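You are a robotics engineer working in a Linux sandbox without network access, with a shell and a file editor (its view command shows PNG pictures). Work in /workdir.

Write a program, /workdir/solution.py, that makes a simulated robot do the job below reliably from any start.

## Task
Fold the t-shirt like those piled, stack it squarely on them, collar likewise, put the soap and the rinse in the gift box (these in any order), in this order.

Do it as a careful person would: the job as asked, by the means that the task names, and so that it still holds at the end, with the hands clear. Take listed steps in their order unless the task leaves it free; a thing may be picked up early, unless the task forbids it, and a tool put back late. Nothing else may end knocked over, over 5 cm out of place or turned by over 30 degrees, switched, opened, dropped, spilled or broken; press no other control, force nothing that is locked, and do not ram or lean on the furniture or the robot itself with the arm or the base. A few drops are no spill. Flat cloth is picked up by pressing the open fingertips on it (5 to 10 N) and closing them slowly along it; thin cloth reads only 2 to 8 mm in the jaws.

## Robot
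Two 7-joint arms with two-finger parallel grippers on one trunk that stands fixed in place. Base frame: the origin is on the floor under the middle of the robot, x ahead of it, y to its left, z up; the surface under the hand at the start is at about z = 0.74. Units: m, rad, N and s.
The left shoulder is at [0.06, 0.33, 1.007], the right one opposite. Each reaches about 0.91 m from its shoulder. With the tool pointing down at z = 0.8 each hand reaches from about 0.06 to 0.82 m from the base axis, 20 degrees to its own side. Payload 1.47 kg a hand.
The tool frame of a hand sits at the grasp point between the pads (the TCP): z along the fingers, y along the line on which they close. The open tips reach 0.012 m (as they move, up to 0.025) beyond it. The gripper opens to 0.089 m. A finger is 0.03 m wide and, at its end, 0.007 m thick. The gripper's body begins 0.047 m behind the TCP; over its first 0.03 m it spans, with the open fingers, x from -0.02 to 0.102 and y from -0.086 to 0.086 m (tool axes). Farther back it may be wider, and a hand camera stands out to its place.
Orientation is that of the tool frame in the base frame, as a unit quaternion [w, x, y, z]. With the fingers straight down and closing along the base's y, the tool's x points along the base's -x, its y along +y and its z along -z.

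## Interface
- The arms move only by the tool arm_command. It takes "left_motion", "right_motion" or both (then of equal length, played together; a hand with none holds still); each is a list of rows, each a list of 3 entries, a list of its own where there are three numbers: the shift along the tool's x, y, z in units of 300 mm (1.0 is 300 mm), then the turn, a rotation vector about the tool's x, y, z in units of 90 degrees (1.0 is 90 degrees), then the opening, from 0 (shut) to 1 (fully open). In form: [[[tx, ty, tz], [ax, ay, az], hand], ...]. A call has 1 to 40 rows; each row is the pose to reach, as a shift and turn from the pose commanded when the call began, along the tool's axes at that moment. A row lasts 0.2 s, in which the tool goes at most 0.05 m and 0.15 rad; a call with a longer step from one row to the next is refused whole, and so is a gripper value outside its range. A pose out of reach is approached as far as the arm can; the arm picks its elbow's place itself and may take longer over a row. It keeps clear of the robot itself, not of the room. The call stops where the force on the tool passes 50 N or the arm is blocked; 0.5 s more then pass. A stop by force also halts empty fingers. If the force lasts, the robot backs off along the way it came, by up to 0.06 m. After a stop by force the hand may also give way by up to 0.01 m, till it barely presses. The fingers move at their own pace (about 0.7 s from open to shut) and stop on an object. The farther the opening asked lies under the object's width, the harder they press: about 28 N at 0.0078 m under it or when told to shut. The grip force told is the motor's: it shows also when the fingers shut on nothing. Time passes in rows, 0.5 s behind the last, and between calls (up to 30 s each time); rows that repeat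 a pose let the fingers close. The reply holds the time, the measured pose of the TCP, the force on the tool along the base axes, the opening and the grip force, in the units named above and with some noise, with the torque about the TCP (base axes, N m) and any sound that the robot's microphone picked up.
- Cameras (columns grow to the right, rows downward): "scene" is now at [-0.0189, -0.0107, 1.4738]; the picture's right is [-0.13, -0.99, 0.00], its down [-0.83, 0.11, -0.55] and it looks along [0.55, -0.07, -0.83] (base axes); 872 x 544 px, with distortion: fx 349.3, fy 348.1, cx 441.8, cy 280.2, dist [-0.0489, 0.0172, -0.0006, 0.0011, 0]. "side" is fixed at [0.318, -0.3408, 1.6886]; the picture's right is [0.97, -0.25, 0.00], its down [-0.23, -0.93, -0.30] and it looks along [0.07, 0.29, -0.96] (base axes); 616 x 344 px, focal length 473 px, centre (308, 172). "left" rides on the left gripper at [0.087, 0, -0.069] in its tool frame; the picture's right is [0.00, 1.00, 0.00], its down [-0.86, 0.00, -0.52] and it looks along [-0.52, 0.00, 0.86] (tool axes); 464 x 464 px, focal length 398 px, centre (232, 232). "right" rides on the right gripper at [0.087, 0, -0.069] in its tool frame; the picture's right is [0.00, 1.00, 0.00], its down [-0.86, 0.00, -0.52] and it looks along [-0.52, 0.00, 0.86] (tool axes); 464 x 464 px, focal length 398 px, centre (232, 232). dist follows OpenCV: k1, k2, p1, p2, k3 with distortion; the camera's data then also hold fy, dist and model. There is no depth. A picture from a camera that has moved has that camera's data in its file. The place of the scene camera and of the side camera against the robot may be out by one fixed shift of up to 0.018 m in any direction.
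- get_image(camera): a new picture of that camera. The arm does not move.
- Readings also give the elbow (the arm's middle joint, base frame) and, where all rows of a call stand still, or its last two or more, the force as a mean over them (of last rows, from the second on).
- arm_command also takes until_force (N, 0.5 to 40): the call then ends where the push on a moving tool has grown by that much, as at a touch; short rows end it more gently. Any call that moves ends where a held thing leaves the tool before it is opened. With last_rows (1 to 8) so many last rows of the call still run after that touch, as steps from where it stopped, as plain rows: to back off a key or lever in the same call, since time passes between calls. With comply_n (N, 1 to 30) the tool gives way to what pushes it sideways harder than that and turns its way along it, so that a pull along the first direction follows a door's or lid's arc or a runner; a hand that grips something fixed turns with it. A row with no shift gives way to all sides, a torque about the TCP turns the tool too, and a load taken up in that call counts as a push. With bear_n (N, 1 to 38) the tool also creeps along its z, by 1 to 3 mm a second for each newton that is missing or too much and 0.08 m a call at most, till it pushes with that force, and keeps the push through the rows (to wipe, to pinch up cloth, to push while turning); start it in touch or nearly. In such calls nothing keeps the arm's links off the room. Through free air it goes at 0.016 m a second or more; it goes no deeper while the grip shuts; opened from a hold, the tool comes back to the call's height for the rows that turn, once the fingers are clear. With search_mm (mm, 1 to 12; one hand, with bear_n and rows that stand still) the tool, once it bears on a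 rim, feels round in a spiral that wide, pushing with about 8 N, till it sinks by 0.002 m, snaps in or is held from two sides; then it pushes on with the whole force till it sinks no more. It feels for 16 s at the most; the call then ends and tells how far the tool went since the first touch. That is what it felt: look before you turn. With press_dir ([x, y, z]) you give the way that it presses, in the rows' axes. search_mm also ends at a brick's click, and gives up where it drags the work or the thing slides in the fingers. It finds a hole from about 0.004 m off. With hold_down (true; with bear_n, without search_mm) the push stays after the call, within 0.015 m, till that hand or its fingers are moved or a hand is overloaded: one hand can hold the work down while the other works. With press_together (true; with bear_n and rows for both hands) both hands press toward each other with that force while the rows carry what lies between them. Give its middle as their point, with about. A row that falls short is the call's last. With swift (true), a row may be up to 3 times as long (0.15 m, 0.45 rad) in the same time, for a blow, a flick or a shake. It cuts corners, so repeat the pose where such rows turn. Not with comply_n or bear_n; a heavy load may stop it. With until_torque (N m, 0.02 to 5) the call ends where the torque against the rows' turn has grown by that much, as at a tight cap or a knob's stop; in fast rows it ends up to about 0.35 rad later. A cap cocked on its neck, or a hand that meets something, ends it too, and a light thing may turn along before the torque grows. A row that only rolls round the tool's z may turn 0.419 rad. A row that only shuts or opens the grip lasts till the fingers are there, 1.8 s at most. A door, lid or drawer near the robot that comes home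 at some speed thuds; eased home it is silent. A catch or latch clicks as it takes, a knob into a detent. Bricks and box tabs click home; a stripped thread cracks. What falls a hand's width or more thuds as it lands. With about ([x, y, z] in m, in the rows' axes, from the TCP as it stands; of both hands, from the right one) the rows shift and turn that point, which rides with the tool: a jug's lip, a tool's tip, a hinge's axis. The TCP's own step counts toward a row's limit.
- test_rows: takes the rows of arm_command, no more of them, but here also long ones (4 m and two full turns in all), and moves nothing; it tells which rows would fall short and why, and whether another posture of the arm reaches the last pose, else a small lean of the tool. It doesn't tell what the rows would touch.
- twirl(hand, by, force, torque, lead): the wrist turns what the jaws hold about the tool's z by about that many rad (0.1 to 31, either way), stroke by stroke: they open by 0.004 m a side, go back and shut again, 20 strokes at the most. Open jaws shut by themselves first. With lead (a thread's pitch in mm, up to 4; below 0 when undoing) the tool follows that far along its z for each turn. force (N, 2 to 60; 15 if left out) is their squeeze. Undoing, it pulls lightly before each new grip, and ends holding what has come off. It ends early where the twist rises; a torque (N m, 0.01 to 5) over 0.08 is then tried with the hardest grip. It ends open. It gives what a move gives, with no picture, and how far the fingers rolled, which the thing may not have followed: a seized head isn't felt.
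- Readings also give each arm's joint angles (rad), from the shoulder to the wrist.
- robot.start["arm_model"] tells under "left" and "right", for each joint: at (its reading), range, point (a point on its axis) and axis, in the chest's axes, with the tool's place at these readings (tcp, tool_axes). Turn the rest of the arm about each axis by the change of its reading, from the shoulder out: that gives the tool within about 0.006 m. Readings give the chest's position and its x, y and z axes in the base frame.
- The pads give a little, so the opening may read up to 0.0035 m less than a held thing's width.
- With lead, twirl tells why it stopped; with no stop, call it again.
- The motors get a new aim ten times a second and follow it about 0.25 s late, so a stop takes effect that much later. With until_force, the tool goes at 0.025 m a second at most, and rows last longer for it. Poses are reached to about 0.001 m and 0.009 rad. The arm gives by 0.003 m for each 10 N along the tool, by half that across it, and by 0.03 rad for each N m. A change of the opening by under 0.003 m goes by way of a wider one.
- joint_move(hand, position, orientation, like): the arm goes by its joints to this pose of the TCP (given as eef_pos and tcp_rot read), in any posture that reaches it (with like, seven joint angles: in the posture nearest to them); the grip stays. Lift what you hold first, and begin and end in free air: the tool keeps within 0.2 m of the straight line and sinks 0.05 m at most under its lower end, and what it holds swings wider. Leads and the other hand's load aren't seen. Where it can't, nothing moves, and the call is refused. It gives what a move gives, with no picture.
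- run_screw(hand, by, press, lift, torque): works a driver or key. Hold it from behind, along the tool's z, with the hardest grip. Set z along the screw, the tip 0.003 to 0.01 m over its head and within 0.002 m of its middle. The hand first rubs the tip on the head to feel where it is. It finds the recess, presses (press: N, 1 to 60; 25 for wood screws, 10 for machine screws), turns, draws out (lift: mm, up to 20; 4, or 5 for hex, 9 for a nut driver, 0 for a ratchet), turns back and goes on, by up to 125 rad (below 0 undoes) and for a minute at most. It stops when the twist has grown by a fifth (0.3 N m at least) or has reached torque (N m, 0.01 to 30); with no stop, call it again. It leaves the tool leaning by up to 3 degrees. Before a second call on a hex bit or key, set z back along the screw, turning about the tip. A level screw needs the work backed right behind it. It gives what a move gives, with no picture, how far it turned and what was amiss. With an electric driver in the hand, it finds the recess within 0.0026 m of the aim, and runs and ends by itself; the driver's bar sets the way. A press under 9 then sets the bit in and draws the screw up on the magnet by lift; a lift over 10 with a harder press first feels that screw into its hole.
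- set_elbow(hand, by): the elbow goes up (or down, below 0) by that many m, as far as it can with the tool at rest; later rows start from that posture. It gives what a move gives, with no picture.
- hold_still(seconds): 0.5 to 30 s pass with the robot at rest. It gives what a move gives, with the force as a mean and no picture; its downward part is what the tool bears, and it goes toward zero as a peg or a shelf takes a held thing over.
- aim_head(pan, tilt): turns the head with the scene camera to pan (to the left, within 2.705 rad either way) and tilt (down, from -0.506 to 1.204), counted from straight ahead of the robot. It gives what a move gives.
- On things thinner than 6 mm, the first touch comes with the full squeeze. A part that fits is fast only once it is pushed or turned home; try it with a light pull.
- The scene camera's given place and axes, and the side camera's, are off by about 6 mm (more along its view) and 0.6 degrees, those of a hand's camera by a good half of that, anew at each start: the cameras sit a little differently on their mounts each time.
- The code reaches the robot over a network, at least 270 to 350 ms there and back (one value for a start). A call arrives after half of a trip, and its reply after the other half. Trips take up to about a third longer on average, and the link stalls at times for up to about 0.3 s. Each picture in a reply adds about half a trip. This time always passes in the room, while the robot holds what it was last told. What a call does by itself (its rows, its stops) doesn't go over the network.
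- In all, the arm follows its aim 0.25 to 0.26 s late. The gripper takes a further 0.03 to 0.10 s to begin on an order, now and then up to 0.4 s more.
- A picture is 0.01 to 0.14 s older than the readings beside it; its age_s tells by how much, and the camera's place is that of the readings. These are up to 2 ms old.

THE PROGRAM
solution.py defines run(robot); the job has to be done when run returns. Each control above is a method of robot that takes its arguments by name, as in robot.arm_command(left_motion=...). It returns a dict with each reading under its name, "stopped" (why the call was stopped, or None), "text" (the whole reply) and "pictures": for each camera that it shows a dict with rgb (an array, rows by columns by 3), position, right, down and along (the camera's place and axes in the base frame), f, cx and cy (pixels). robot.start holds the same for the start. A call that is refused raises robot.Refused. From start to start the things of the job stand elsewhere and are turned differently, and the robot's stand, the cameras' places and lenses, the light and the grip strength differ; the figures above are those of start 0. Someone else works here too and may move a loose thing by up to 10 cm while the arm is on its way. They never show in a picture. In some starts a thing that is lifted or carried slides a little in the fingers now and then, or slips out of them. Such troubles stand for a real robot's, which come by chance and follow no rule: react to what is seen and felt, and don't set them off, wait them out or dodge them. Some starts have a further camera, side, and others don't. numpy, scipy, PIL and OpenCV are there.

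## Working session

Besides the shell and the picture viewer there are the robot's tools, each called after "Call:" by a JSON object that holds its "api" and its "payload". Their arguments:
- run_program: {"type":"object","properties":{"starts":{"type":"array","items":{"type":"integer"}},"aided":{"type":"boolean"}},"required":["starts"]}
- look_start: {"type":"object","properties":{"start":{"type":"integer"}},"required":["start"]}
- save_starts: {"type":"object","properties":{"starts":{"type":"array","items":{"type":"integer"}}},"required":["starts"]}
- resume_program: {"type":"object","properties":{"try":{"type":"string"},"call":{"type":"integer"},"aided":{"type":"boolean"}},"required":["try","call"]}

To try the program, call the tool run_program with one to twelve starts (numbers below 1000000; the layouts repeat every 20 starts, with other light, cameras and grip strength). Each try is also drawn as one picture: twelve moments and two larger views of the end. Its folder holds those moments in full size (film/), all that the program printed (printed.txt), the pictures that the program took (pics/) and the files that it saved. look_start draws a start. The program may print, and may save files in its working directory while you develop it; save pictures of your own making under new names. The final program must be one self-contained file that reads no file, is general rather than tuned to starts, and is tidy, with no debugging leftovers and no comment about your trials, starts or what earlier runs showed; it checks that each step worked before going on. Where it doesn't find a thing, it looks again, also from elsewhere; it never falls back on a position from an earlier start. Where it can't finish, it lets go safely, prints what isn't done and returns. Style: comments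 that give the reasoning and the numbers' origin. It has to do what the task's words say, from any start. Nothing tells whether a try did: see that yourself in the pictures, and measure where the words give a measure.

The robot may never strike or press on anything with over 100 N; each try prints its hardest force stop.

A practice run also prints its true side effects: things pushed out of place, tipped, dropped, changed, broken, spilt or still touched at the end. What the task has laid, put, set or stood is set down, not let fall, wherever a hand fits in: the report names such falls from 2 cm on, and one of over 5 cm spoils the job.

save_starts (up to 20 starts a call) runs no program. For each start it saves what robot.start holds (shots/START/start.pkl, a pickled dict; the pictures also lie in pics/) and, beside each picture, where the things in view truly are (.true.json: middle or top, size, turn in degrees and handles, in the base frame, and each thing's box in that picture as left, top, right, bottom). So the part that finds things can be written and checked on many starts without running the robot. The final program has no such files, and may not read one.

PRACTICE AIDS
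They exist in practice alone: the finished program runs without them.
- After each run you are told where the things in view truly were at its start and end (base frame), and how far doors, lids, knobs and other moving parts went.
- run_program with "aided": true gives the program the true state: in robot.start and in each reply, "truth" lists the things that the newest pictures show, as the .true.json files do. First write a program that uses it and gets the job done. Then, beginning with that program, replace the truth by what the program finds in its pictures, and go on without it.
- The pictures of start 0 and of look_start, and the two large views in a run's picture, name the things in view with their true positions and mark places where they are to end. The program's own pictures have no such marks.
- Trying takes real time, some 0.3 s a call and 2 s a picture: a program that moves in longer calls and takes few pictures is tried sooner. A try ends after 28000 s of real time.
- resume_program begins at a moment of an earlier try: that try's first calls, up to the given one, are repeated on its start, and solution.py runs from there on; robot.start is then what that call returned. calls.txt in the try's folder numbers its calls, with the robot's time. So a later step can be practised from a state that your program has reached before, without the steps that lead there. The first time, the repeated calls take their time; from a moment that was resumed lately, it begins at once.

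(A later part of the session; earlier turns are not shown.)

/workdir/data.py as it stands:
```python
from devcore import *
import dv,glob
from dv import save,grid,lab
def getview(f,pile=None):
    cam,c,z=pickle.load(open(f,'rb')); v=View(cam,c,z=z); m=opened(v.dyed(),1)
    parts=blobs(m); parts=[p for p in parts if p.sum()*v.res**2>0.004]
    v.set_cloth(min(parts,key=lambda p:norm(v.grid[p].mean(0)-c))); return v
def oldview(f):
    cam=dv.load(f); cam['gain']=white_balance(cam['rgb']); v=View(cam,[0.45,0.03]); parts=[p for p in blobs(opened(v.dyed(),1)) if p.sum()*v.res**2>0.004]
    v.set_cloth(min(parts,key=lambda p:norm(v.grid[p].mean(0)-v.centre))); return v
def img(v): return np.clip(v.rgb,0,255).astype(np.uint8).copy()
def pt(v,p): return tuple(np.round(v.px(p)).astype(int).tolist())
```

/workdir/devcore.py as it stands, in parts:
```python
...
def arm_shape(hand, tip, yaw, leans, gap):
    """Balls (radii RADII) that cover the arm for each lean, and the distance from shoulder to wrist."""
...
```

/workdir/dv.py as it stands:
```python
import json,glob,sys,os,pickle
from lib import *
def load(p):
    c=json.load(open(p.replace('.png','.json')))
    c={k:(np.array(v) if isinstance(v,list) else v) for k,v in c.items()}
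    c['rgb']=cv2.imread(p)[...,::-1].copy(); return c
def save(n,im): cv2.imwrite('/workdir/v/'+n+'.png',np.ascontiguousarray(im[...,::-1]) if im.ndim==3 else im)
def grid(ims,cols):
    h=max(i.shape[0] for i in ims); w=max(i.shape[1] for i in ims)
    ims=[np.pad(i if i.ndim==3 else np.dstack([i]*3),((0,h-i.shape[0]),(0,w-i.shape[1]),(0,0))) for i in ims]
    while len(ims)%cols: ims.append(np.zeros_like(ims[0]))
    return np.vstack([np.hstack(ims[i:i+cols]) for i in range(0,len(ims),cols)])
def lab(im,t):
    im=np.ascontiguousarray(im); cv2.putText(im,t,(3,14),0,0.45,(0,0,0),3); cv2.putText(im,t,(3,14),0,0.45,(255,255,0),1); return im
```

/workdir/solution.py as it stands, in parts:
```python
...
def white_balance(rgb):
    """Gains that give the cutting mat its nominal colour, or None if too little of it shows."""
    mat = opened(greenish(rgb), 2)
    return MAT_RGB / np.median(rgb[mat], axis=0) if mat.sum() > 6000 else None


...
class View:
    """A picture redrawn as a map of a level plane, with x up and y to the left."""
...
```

```bash
cd /workdir; ls runs/005_start6 runs/005_start6/pics | tr '\n' ' '; echo; sed -n '/^def run/,$p' runs/005_start6/solution.py | head -70; grep -n "def lay_by_hem" -A32 runs/005_start6/solution.py | head -60; for d in runs/005_*; do echo $d $(head -1 $d/log.txt | cut -c1-150); done
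```

```text
runs/005_start6: calls.txt film film.png log.txt pics printed.txt solution.py  runs/005_start6/pics: 000_left.json 000_left.png 000_right.json 000_right.png 000_scene.json 000_scene.png 000_side.json 000_side.png 010_scene.json 010_scene.png 015_scene.json 015_scene.png 024_scene.json 024_scene.png 029_scene.json 029_scene.png 031_left.json 031_left.png 034_left.json 034_left.png 036_left.json 036_left.png 039_left.json 039_left.png 041_left.json 041_left.png 
def run(robot):
    b=B2(robot); b.log('start')
    T=[t for t in robot.start['truth'] if t['name'].startswith('tie')][0]
    c=np.array(T['centre']); C=np.array(T['own_corners']); yc=0.03
    robot.aim_head(pan=0,tilt=0.95)
    b.mv(dict(left=dict(z=1.05,yaw=math.pi),right=dict(z=1.05,yaw=math.pi)),swift=True,turn=0.4,tag='unwind')
    sl=sorted(C[2:],key=lambda p:-p[1]); pts={}
    for h,p in zip(H,sl):
        u=unit((c-p)[:2]); pts[h]=(p[:2]+u*0.015,math.atan2(u[1],u[0]))
    pinch(b,pts,gap=0.04,mode=V%3)
    stretch(b,1.08,yc,0.155,[b.cmd[h][3] for h in H])
    lay(b,yc,0.155,0.62,0.28,0.29,V%2)
    park(b); T=b.truth(); C=np.array(T['own_corners'])[:,:2]
    k=0 if C[0,1]>C[1,1] else 1
    hl,hr=C[k],C[1-k]; e=unit(hl-hr); n=np.array([e[1],-e[0]]); n*=np.sign(n@(np.array(T['centre'][:2])-hl))
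    a=math.atan2(e[1],e[0]); ins=0.02
    da=[0,0,math.pi/4,math.pi/4,math.pi/2,math.pi/2][V]
    P('hem',hl,hr)
    pts=dict(left=(hl-e*ins+n*ins,a+da),right=(hr+e*ins+n*ins,a-da))
    pinch(b,pts,gap=0.04,mode=V%3)
    stretch(b,1.18,yc,0.12,[b.cmd[h][3] for h in H])
    b.mv(dict(left=dict(d=[0,0.04,0]),right=dict(d=[0,-0.04,0])),until_force=2.0,tag='stretch')
    half=(b.pos('left')[1]-b.pos('right')[1])/2-0.003
    if k==1: lay(b,yc,half,0.70,0.25,0.39,V%2)
    else: lay(b,yc,half,0.22,0.68,0.39,V%2)
    park(b); T=b.truth(); c=T['centre']
    b.mv(dict(left=dict(p=[c[0]-0.04,c[1],1.22],yaw=math.pi,lean=(0.54,0),g=1)),tag='look',swift=True,step=0.08,turn=0.3); b.pic('left')
    for dx,dy in((0.1,0.1),(0.1,-0.1),(-0.1,-0.1),(-0.1,0.1)):
        if V>1: break
        b.mv(dict(left=dict(p=[c[0]-0.04+dx,c[1]+dy,1.0])),tag='look',swift=True,step=0.08); b.pic('left')
runs/005_start106 [ 0s t=0.0] start l:[0.463, 0.017, 1.106] g=0.0888 F=[-0.6, -0.4, -0.5] r:[0.4, -0.35, 1.094] g=0.0889 F=[0.0, -0.1, -0.1]
runs/005_start113 [ 0s t=0.0] start l:[0.463, -0.009, 1.038] g=0.0887 F=[-0.4, 0.0, -0.2] r:[0.371, -0.354, 1.093] g=0.0890 F=[1.0, -0.1, -0.4]
runs/005_start13 [ 0s t=0.0] start l:[0.494, 0.013, 1.06] g=0.0889 F=[0.5, 0.3, 0.1] r:[0.414, -0.49, 1.095] g=0.0886 F=[0.5, -0.3, 0.1]
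runs/005_start26 [ 0s t=0.0] start l:[0.391, 0.028, 1.054] g=0.0889 F=[0.1, -0.4, 0.0] r:[0.355, -0.297, 1.108] g=0.0889 F=[0.0, 0.1, 0.6]
runs/005_start33 [ 0s t=0.0] start l:[0.463, 0.007, 1.058] g=0.0889 F=[0.0, 0.3, -0.3] r:[0.437, -0.45, 1.08] g=0.0890 F=[0.4, -0.3, 0.2]
runs/005_start46 [ 0s t=0.0] start l:[0.463, -0.006, 1.023] g=0.0888 F=[-1.1, -0.9, -0.5] r:[0.383, -0.371, 1.074] g=0.0887 F=[-0.2, -0.3, 0.2]
runs/005_start53 [ 0s t=0.0] start l:[0.46, 0.049, 0.982] g=0.0887 F=[0.8, -0.6, 0.4] r:[0.42, -0.484, 1.022] g=0.0886 F=[0.8, -0.1, -0.2]
runs/005_start6 [ 0s t=0.0] start l:[0.463, -0.015, 1.107] g=0.0888 F=[-0.8, 0.0, -0.8] r:[0.46, -0.458, 1.094] g=0.0892 F=[0.3, 0.1, -0.2]
runs/005_start66 [ 0s t=0.0] start l:[0.39, 0.036, 1.09] g=0.0886 F=[-0.5, 0.6, -1.1] r:[0.472, -0.434, 1.041] g=0.0886 F=[-0.1, 0.7, -0.1]
runs/005_start73 [ 0s t=0.0] start l:[0.463, -0.011, 1.005] g=0.0889 F=[0.3, 0.2, 0.4] r:[0.449, -0.458, 1.004] g=0.0890 F=[0.3, 0.7, -2.1]
runs/005_start86 [ 0s t=0.0] start l:[0.514, -0.011, 1.005] g=0.0889 F=[0.7, -0.1, 0.2] r:[0.363, -0.287, 1.083] g=0.0888 F=[0.2, 0.0, -0.2]
runs/005_start93 [ 0s t=0.0] start l:[0.46, 0.056, 1.026] g=0.0886 F=[-0.1, 0.2, 0.4] r:[0.395, -0.392, 1.104] g=0.0887 F=[0.1, 0.7, -0.2]
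```

```bash
cd /workdir; grep -n "^def lay" -A22 runs/005_start6/solution.py; grep -n "^V *=\|V=" runs/005_start6/solution.py | head -3; cat > t9.py <<'E'
from data import *
ims=[]
for s in (6,26,46,66,86,106,13,33,53,73,93,113):
    f=sorted(glob.glob(f'runs/005_start{s}/pics/*_left.png'))[1]; cam=dv.load(f); cam['gain']=white_balance(cam['rgb']); ims.append(lab(cv2.resize(img(View(cam,(0.47,0.03),0.32)),(250,250)),str(s)))
save('a',grid(ims,6))
E
python t9.py
```

```text
28:def lay(b,yc,half,x0,x1,Lh,style):
29-    def w(x,z,**k): return dict(left=dict(p=[x,yc+half,z],lean=lean_for('left',[x,yc+half,z])),right=dict(p=[x,yc-half,z],lean=lean_for('right',[x,yc-half,z])),**k)
30-    s=np.sign(x1-x0); top=0.765+Lh+0.02
31-    if style==0:
32-        b.mv(w(x0,top),tag='start'); b.truth()
33-        b.mv(w(x0+s*0.08,top-0.05),w(x1-s*0.08,0.80),w(x1,0.775),tag='lay')
34-    elif style==1:
35-        b.mv(w(x0+s*0.25,top),tag='start'); b.truth()
36-        b.mv(w(x0+s*0.02,top+0.03,step=0.12),w(x0+s*0.04,top-0.02,step=0.1),w(x0+s*0.2,0.86,step=0.12),w(x1,0.775,step=0.05),tag='fling',swift=True,turn=0.4)
37-    b.mv(dict(left=dict(g=0.5,d=[0,0,0.002]),right=dict(g=0.5,d=[0,0,0.002]),n=3),dict(left=dict(z=0.87),right=dict(z=0.87)),tag='release')
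38-def park(b):
39-    b.mv(dict(left=dict(p=[0.42,0.38,1.0],lean=(0,0)),right=dict(p=[0.42,-0.38,1.0],lean=(0,0))),tag='park',swift=True,step=0.08,turn=0.3)
40-def stretch(b,z,yc,half,yaws):
41-    b.mv(dict(left=dict(z=0.86),right=dict(z=0.86)),dict(left=dict(p=[0.45,yc+half,z],yaw=yaws[0],lean=(0,0)),right=dict(p=[0.45,yc-half,z],yaw=yaws[1],lean=(0,0))),tag='lift')
42-def run(robot):
43-    b=B2(robot); b.log('start')
44-    T=[t for t in robot.start['truth'] if t['name'].startswith('tie')][0]
45-    c=np.array(T['centre']); C=np.array(T['own_corners']); yc=0.03
46-    robot.aim_head(pan=0,tilt=0.95)
47-    b.mv(dict(left=dict(z=1.05,yaw=math.pi),right=dict(z=1.05,yaw=math.pi)),swift=True,turn=0.4,tag='unwind')
48-    sl=sorted(C[2:],key=lambda p:-p[1]); pts={}
49-    for h,p in zip(H,sl):
50-        u=unit((c-p)[:2]); pts[h]=(p[:2]+u*0.015,math.atan2(u[1],u[0]))
5:V=N//20
```

View /workdir/v/a.png

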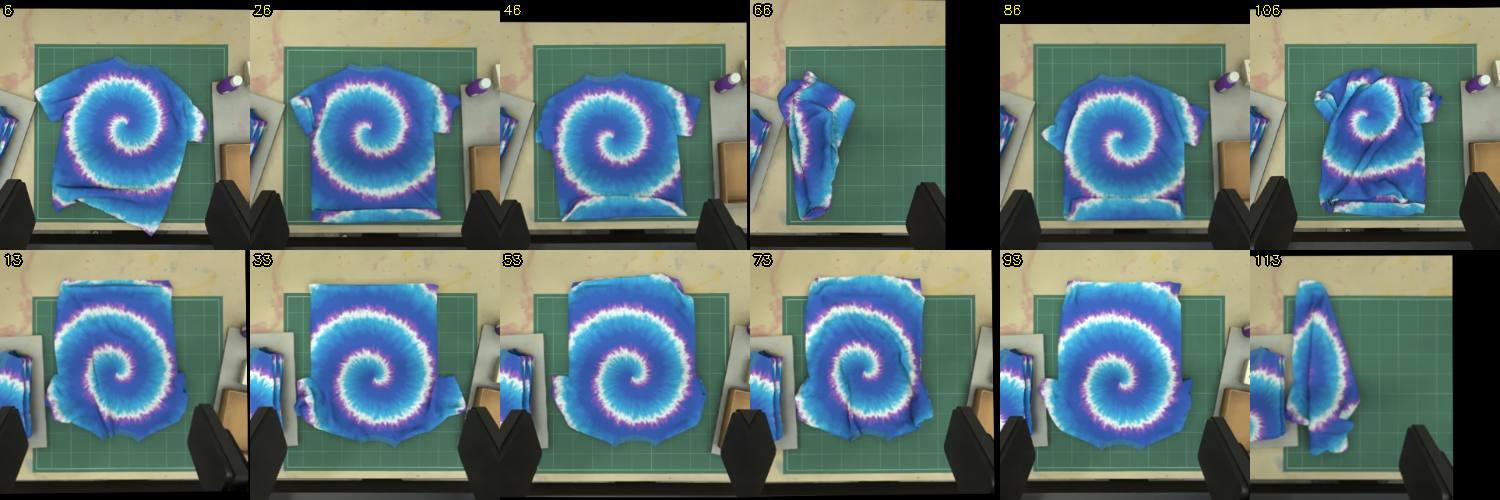

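```bash
cd /workdir; for s in 240 241 244 247 253 258; do echo == $s; grep -A1 -E "^(flat|side|shifted)|^fold plan" runs/010_start$s/log.txt | grep -E "^flat|^side|^shifted|   u:" | sed 's/\.0\b//g; s/, /,/g' | cut -c1-150; done; python - <<'E'
from devcore import *
for h,p,y,l in (('right',(0.604,0.16,1.07),2.55,(0.15,0.26)),('left',(0.669,0.031,1.065),3.13,(0.13,-0.06)),('left',(0.737,-0.014,0.877),4.61,(-0.01,-0.46)),('left',(0.735,-0.024,0.873),4.61,(-0.01,-0.46)),('right',(0.754,-0.2,1.07),2.46,(0.15,0.26))):
    print(arm_shape(h,np.array(p),y,np.array([l]),0.04)[1])
E
```

```text
== 240
flat Pose([0.4862,0.0064],3.1,1,misfit 0.041) 
   u: {-0.24: [-155,154],-0.18: [-157,159],-0.12: [-159,162],-0.06: [-161,162],0: [-180,193],0.06: [-196,210],0.11: [-182,180]} 
side Pose([0.4862,0.0064],3.1,1,misfit 0.041) 
   u: {-0.24: [-114,146],-0.18: [-116,146],-0.12: [-116,148],-0.06: [-116,149],0: [-118,194],0.06: [-120,198],0.11: [-121,163]} 
side Pose([0.4862,0.0064],3.1,1,misfit 0.041) 
   u: {-0.24: [-116,148],-0.18: [-119,144],-0.12: [-120,145],-0.06: [-122,143],0: [-123,174],0.06: [-122,198],0.11: [-123,165]} 
side Pose([0.4862,0.0064],3.1,1,misfit 0.041) 
   u: {-0.24: [-119,147],-0.18: [-122,143],-0.12: [-123,142],-0.06: [-122,138],0: [-120,167],0.06: [-127,195],0.11: [-134,160]} 
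shifted Pose([0.4842,0.0334],5.8,1,misfit 0.041)
side Pose([0.4842,0.0334],5.8,1,misfit 0.041) 
   u: {-0.24: [-90,96],-0.18: [-94,95],-0.12: [-95,92],-0.06: [-98,89],0: [-100,84],0.06: [-106,78],0.11: [-111,74]} 
== 241
flat Pose([0.525,0.1114],8.5,1,misfit 0.095) 
   u: {-0.24: [-138,152],-0.18: [-158,160],-0.12: [-162,163],-0.06: [-165,164],0: [-210,194],0.06: [-233,187],0.11: [-188,180]} 
side Pose([0.525,0.1114],8.5,1,misfit 0.095) 
   u: {-0.24: [-98,155],-0.18: [-108,154],-0.12: [-109,154],-0.06: [-112,156],0: [-112,190],0.06: [-111,181],0.11: [-111,168]} 
shifted Pose([0.5198,0.1201],8.8,1,misfit 0.055)
side Pose([0.5198,0.1201],8.8,1,misfit 0.055) 
   u: {-0.24: [-88,93],-0.18: [-99,90],-0.12: [-102,89],-0.06: [-106,85],0: [-106,76],0.06: [-104,78],0.11: [-103,78]} 
== 244
flat Pose([0.5009,-0.0306],2,1,misfit 0.053) 
   u: {-0.24: [-155,148],-0.18: [-159,162],-0.12: [-161,164],-0.06: [-163,164],0: [-185,204],0.06: [-179,218],0.11: [-175,179]} 
side Pose([0.5009,-0.0306],2,1,misfit 0.053) 
   u: {-0.24: [-95,130],-0.18: [-98,144],-0.12: [-99,146],-0.06: [-101,146],0: [-101,196],0.06: [-101,218],0.11: [-103,145]} 
shifted Pose([0.4959,-0.0144],1.6,1,misfit 0.060)
side Pose([0.4959,-0.0144],1.6,1,misfit 0.060) 
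   u: {-0.24: [-68,110],-0.18: [-74,122],-0.12: [-79,125],-0.06: [-83,127],0: [-85,123],0.06: [-86,123],0.11: [-90,124]} 
== 247
flat Pose([0.5917,-0.099],0.2,1,misfit 0.051) 
   u: {-0.24: [-152,154],-0.18: [-158,162],-0.12: [-159,163],-0.06: [-161,165],0: [-177,177],0.06: [-181,207],0.11: [-175,181]} 
side Pose([0.5917,-0.099],0.2,1,misfit 0.051) 
   u: {-0.24: [-99,139],-0.18: [-105,149],-0.12: [-104,152],-0.06: [-102,154],0: [-98,176],0.06: [-94,202],0.11: [-96,164]} 
shifted Pose([0.5874,-0.0902],-1.3,1,misfit 0.049)
side Pose([0.5874,-0.0902],-1.3,1,misfit 0.049) 
   u: {-0.24: [-76,108],-0.18: [-83,115],-0.12: [-86,117],-0.06: [-88,120],0: [-89,119],0.06: [-89,118],0.11: [-92,116]} 
== 253
flat Pose([0.4792,-0.0168],352.7,1,misfit 0.172) 
   u: {-0.24: [-151,150],-0.18: [-155,153],-0.12: [-160,155],-0.06: [-163,154],0: [-182,190],0.06: [-201,216],0.11: [-177,158]} 
side Pose([0.4792,-0.0168],352.7,1,misfit 0.172) 
   u: {-0.24: [-79,151],-0.18: [-99,154],-0.12: [-103,154],-0.06: [-105,150],0: [-105,189],0.06: [-103,215],0.11: [-102,148]} 
shifted Pose([0.4782,-0.0066],353.8,1,misfit 0.223)
side Pose([0.4782,-0.0066],353.8,1,misfit 0.223) 
   u: {-0.24: [-107,60],-0.18: [-123,81],-0.12: [-120,83],-0.06: [-122,79],0: [-120,80],0.06: [-116,81],0.11: [-113,81]} 
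== 258
flat Pose([0.5581,-0.0108],-5.4,1,misfit 0.055) 
   u: {-0.24: [-147,157],-0.18: [-156,159],-0.12: [-160,161],-0.06: [-163,162],0: [-174,173],0.06: [-180,180],0.11: [-183,180]} 
side Pose([0.5581,-0.0108],-5.4,1,misfit 0.055) 
   u: {-0.24: [-93,145],-0.18: [-100,149],-0.12: [-101,153],-0.06: [-98,156],0: [-92,167],0.06: [-83,175],0.11: [-76,173]} 
shifted Pose([0.558,-0.0047],-7.3,1,misfit 0.050)
side Pose([0.558,-0.0047],-7.3,1,misfit 0.050) 
   u: {-0.24: [-63,123],-0.18: [-75,122],-0.12: [-77,120],-0.06: [-80,118],0: [-79,111],0.06: [-77,105],0.11: [-76,104]} 
[0.65643144]
[0.64686106]
[0.64833465]
[0.64899407]
[0.65861874]
```

```bash
cd /workdir; ls; wc -l src/*.py; cat mk.sh; cat src/a_base.py src/b_arms.py
```

```text
__pycache__
core.py
data.py
devcore.py
dv.py
fake.py
flat.npy
lg.sh
lib.py
log.txt
mk.sh
old
pics
runs
sheet.py
shots
solution.py
src
start0
sv.py
t1.py
t2.py
t3.py
t4.py
t5.py
t6.py
t7.py
t8.py
t9.py
v
vis.py
   72 src/a_base.py
  203 src/b_arms.py
  242 src/c_vision.py
   96 src/d_things.py
   30 src/dev.py
  137 src/e_bench.py
    3 src/exp.py
  170 src/f_gifts.py
  410 src/g_shirt.py
   23 src/h_run.py
 1386 total
cd /workdir; python - <<E
import glob
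open("core.py","w").write("\n\n".join(open(f).read() for f in sorted(glob.glob("src/[a-h]_*.py"))))
E
cat core.py src/dev.py > devcore.py; cat devcore.py src/exp.py > solution.py; python -m py_compile solution.py
import itertools
import math

import cv2
import numpy as np
from scipy.optimize import minimize
from scipy.spatial.transform import Rotation

TABLE = 0.74
HANDS = ('left', 'right')
SHOULDER = {'left': np.array([0.06, 0.33, 1.007]), 'right': np.array([0.06, -0.33, 1.007])}
FULL_GAP = 0.089
TIP = 0.0245


def log(*a): pass
def report(*a): pass


class Trouble(Exception):
    """A step did not work and the job cannot go on as planned."""


def norm(v):
    return np.linalg.norm(v, axis=-1)


def unit(v):
    v = np.asarray(v, float)
    return v / np.maximum(norm(v), 1e-9)[..., None]


def wrap(angle, period=2 * math.pi):
    return (angle + period / 2) % period - period / 2


def heading(v):
    return math.atan2(v[1], v[0])


def along(angle):
    return np.array([math.cos(angle), math.sin(angle)])


def left_of(v):
    return np.array([-v[1], v[0]])


def xyz(xy, z):
    return np.array([xy[0], xy[1], z])


class Block:
    """An upright box on the table: middle, heading of its length, size and the height of its top."""

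    def __init__(self, centre, angle, size, top):
        self.centre, self.angle, self.size, self.top = np.array(centre[:2], float), angle, np.array(size, float), top
        self.axes = np.array([along(angle), left_of(along(angle))])

    def distance(self, xy):
        """Distance from the outline seen from above, below 0 inside."""
        q = np.abs((np.asarray(xy)[..., :2] - self.centre) @ self.axes.T) - self.size / 2
        return norm(np.maximum(q, 0)) + np.minimum(q.max(-1), 0)

    def clearance(self, points):
        d, h = self.distance(points), points[..., 2] - self.top
        return np.hypot(np.maximum(d, 0), np.maximum(h, 0)) + np.minimum(np.maximum(d, h), 0)

    def corners(self, margin=0.0):
        return self.centre + (np.array([[1, 1], [1, -1], [-1, -1], [-1, 1]]) * (self.size / 2 + margin)) @ self.axes

    def __repr__(self): return f'Block({np.round(self.centre,4).tolist()},{math.degrees(self.angle):.1f},{np.round(self.size,3).tolist()},{self.top:.3f})'
# ---------------------------------------------------------------- arms

def attitude(yaw, lean):
    """Tool axes for fingers that point down, are turned by yaw and then swung toward lean (rad)."""
    lean = np.asarray(lean, float)
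    swing = np.stack([lean[..., 1], -lean[..., 0], 0 * lean[..., 0]], -1)
    return Rotation.from_rotvec(swing).as_matrix() @ Rotation.from_rotvec([0, 0, yaw]).as_matrix() @ np.diag([-1., 1., -1.])


def easy_yaw(hand, point):
    """The yaw in the middle of the wrist's range: the camera faces away from the shoulder."""
    return heading(point[:2] - SHOULDER[hand][:2]) + math.pi


def tip_reach(gap):
    """How far the fingertips stand beyond the TCP; they swing on links of 0.055 m."""
    return math.sqrt(0.055 ** 2 - (gap / 2 - 0.0087) ** 2) - 0.030


UPPER_ARM, FOREARM, WRIST_OFFSET, WRIST_TO_TCP = 0.298, 0.351, 0.076, 0.247
MIN_STRETCH, MAX_STRETCH = 0.24, 0.625
YAW_RANGE = 2.7
RADII = np.array([.016, .016, .022, .022, .052, .05, .028, .02, .058, .058, .05, .05, .055, .06, .065, .06])


def arm_shape(hand, tip, yaw, leans, gap):
    """Balls (radii RADII) that cover the arm for each lean, and the distance from shoulder to wrist."""
    axes = attitude(yaw, leans)
    w = gap / 2
    tool = np.array([(0, w, .008), (0, -w, .008), (0, w + .025, -.055), (0, -w - .025, -.055), (0, 0, -.1),
                     (0, 0, -.17), (.087, 0, -.075), (.06, 0, -.11), (0, 0, -WRIST_TO_TCP)]) - [0, 0, TIP]
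    tool = tip + np.einsum('nij,bj->nbi', axes, tool)
    z, out = axes[:, :, 2], tool[:, -1] - SHOULDER[hand]
    wrist = out - WRIST_OFFSET * unit(out - z * (out * z).sum(1, keepdims=True))
    stretch, line = norm(wrist), unit(wrist)
    a = np.clip((UPPER_ARM ** 2 - FOREARM ** 2 + stretch ** 2) / (2 * stretch), -UPPER_ARM, UPPER_ARM)
    elbow = line * a[:, None] + unit([0, 0, 1] - line * line[:, 2:]) * np.sqrt(UPPER_ARM ** 2 - a ** 2)[:, None]
    links = [wrist + s * (elbow - wrist) for s in np.linspace(0, 1, 6)] + [0.6 * elbow]
    return np.concatenate([tool, SHOULDER[hand] + np.stack(links, 1)], 1), stretch


class Stop:
    """Where a pair of fingertips is to be, and the heading of their closing line."""

    def __init__(self, point, closing, pinch=False, gap=0.005):
        self.point, self.closing, self.pinch, self.gap = np.array(point, float), closing, pinch, gap

    def leans(self):
        if self.pinch:
            # Both fingertips must touch alike, so the hand may only swing about the closing line.
            return np.outer(np.arange(-0.48, 0.49, 0.06), left_of(along(self.closing)))
        ring = np.array([along(a) for a in np.arange(12) * math.pi / 6])
        return np.vstack([[0, 0]] + [r * ring for r in (0.15, 0.3, 0.5, 0.75, 1.0)])


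def strain(hand, tip, yaw, leans, gap, blocks):
    """The arm's balls for each lean, and a cost for being overstretched, cramped or too near to things."""
    balls, stretch = arm_shape(hand, tip, yaw, leans, gap)
    room = (balls[:, 2:, 2] - TABLE - RADII[2:]).min(1)
    for block in blocks:
        room = np.minimum(room, (block.clearance(balls[:, 2:]) - RADII[2:]).min(1))
    return balls, 400 * np.maximum(stretch - MAX_STRETCH, 0) + 50 * np.maximum(MIN_STRETCH - stretch, 0) + 200 * np.maximum(0.012 - room, 0)


def twist(hand, tip, yaw):
    off = abs(yaw - easy_yaw(hand, tip))
    return 0.05 * off + 30 * max(off - YAW_RANGE, 0)


def posture_costs(hand, stop, yaw, blocks):
    leans = stop.leans()
    balls, cost = strain(hand, stop.point, yaw, leans, stop.gap, blocks)
    cost += (8 if stop.pinch else 1) * norm(leans) ** 2
    keep = np.argsort(cost)[:24]
    return leans[keep], balls[keep].astype(np.float32), cost[keep]


def plan(tracks, blocks, hands=None):
    """Chooses hand, wrist turn and leans for one or two tracks of Stops that are passed together.

    Returns (cost, ways, hands); a way maps each hand to its goal for Arms.move."""
    best = None
    for order in [hands] if hands else itertools.permutations(HANDS, len(tracks)):
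        options = []
        for hand, track in zip(order, tracks):
            options.append([])
            for k in range(-3, 6):
                yaws = [s.closing - math.pi / 2 + k * math.pi for s in track]
                cost = max(twist(hand, s.point, y) for s, y in zip(track, yaws))
                if cost < 20:
                    options[-1].append((cost, yaws, [posture_costs(hand, s, y, blocks) for s, y in zip(track, yaws)]))
        for choice in itertools.product(*options):
            total, ways = sum(c[0] for c in choice), []
            for i in range(len(tracks[0])):
                leans, balls, costs = zip(*[c[2][i] for c in choice])
                cost = costs[0]
                if len(tracks) == 2:
                    apart = norm(balls[0][:, None, :, None] - balls[1][None, :, None]) - RADII[:, None] - RADII
                    cost = cost[:, None] + costs[1] + 200 * np.maximum(0.025 - apart.min((2, 3)), 0)
                at = np.unravel_index(np.argmin(cost), cost.shape)
                total += cost[at]
                ways.append({h: dict(p=t[i].point, yaw=c[1][i], lean=l[j])
                             for h, t, c, l, j in zip(order, tracks, choice, leans, at)})
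            if best is None or total < best[0]:
                best = total, ways, tuple(order)
    return best


class Arms:
    """Moves the hands. A hand's state is [tip x, y, z, yaw, lean x, lean y, gap], as last commanded."""

    def __init__(self, robot):
        self.robot, self.reply, self.state = robot, robot.start, {}
        for hand in HANDS:
            roll = self.reply[hand + '_joint angles'][6] * (1 if hand == 'left' else -1)
            yaw = easy_yaw(hand, np.array(self.reply[hand + '_eef_pos'])) + roll
            self.state[hand] = np.array([0, 0, 0, yaw, 0, 0, min(self.gap(hand), FULL_GAP)])
            self.adopt(hand)

    def gap(self, hand):
        return self.reply[hand + '_finger_gap']

    def force(self, hand):
        return np.array(self.reply[hand + '_contact_force'])

    def tip(self, hand):
        return self.state[hand][:3].copy()

    def adopt(self, hand):
        """Takes the measured pose as the commanded one, after a call that chose its own end."""
        w, x, y, z = self.reply[hand + '_tcp_rot']
        axes = Rotation.from_quat([x, y, z, w]).as_matrix()
        lean = unit(axes[:2, 2]) * math.acos(np.clip(-axes[2, 2], -1, 1))
        turn = axes.T @ attitude(0, lean)
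        state = self.state[hand]
        state[3] += wrap(math.atan2(turn[1, 0], turn[0, 0]) - state[3])
        state[:3], state[4:6] = self.reply[hand + '_eef_pos'] + TIP * axes[:, 2], lean

    @staticmethod
    def tcp(state):
        axes = attitude(state[3], state[4:6])
        return state[:3] - TIP * axes[:, 2], axes

    def move(self, *ways, step=0.045, tag='', **options):
        """Plays the ways in turn and tells whether they ran to their end.

        A way maps hands to any of p, z, by, yaw, lean and gap; it may also set its own step or rows."""
        hands = [h for h in HANDS if any(h in way for way in ways)]
        longest, turn = (0.14, 0.36) if options.get('swift') else (0.048, 0.14)
        rows = {h: [self.state[h]] for h in hands}
        for way in ways:
            goals, count = {}, way.get('rows', 1)
            for hand in hands:
                start, wish = rows[hand][-1], way.get(hand, {})
                goal = goals[hand] = start.copy()
                for key, at in (('p', slice(0, 3)), ('z', 2), ('yaw', 3), ('lean', slice(4, 6)), ('gap', 6)):
                    goal[at] = wish.get(key, goal[at])
                goal[:3] += wish.get('by', 0)
                change = goal - start
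                shift, swing = norm(change[:3]), norm(change[4:6])
                count = max(count, math.ceil(shift / way.get('step', step)), math.ceil((shift + TIP * swing) / longest),
                            math.ceil((abs(change[3]) + swing) / turn))
            for hand in hands:
                rows[hand] += list(np.linspace(rows[hand][-1], goals[hand], count + 1)[1:])
        for first in range(1, len(rows[hands[0]]), 40):
            motions = {}
            for hand in hands:
                origin, axes = self.tcp(self.state[hand])
                motions[hand + '_motion'] = []
                for row in rows[hand][first:first + 40]:
                    place, turned = self.tcp(row)
                    motions[hand + '_motion'].append([
                        (axes.T @ (place - origin) / 0.3).tolist(),
                        (Rotation.from_matrix(axes.T @ turned).as_rotvec() / (math.pi / 2)).tolist(),
                        float(np.clip(row[6] / FULL_GAP, 0, 1))])
                    self.state[hand] = row
            self.reply = self.robot.arm_command(**motions, **options)
            short = any(norm(self.tcp(self.state[h])[0] - self.reply[h + '_eef_pos']) > 0.012 for h in hands)
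            if self.reply['stopped'] or short or 'bear_n' in options:
                for hand in hands:
                    self.adopt(hand)
            log(self, tag, short, rows)
            if self.reply['stopped'] or (short and 'bear_n' not in options):
                return False
        return True

    def unwind(self, hand, posture):
        """Brings the joints near the posture, with the tool ending where it is."""
        place, axes = self.tcp(self.state[hand])
        orientation = np.roll(Rotation.from_matrix(axes).as_quat(), 1)
        try:
            self.reply = self.robot.joint_move(hand=hand, position=place.tolist(), orientation=orientation.tolist(), like=posture)
        except self.robot.Refused:
            return
        self.adopt(hand)


def each(hands, **wish):
    return {hand: dict(wish) for hand in hands}


def amended(way, **wish):
    return {hand: {**goal, **wish} for hand, goal in way.items()}
```

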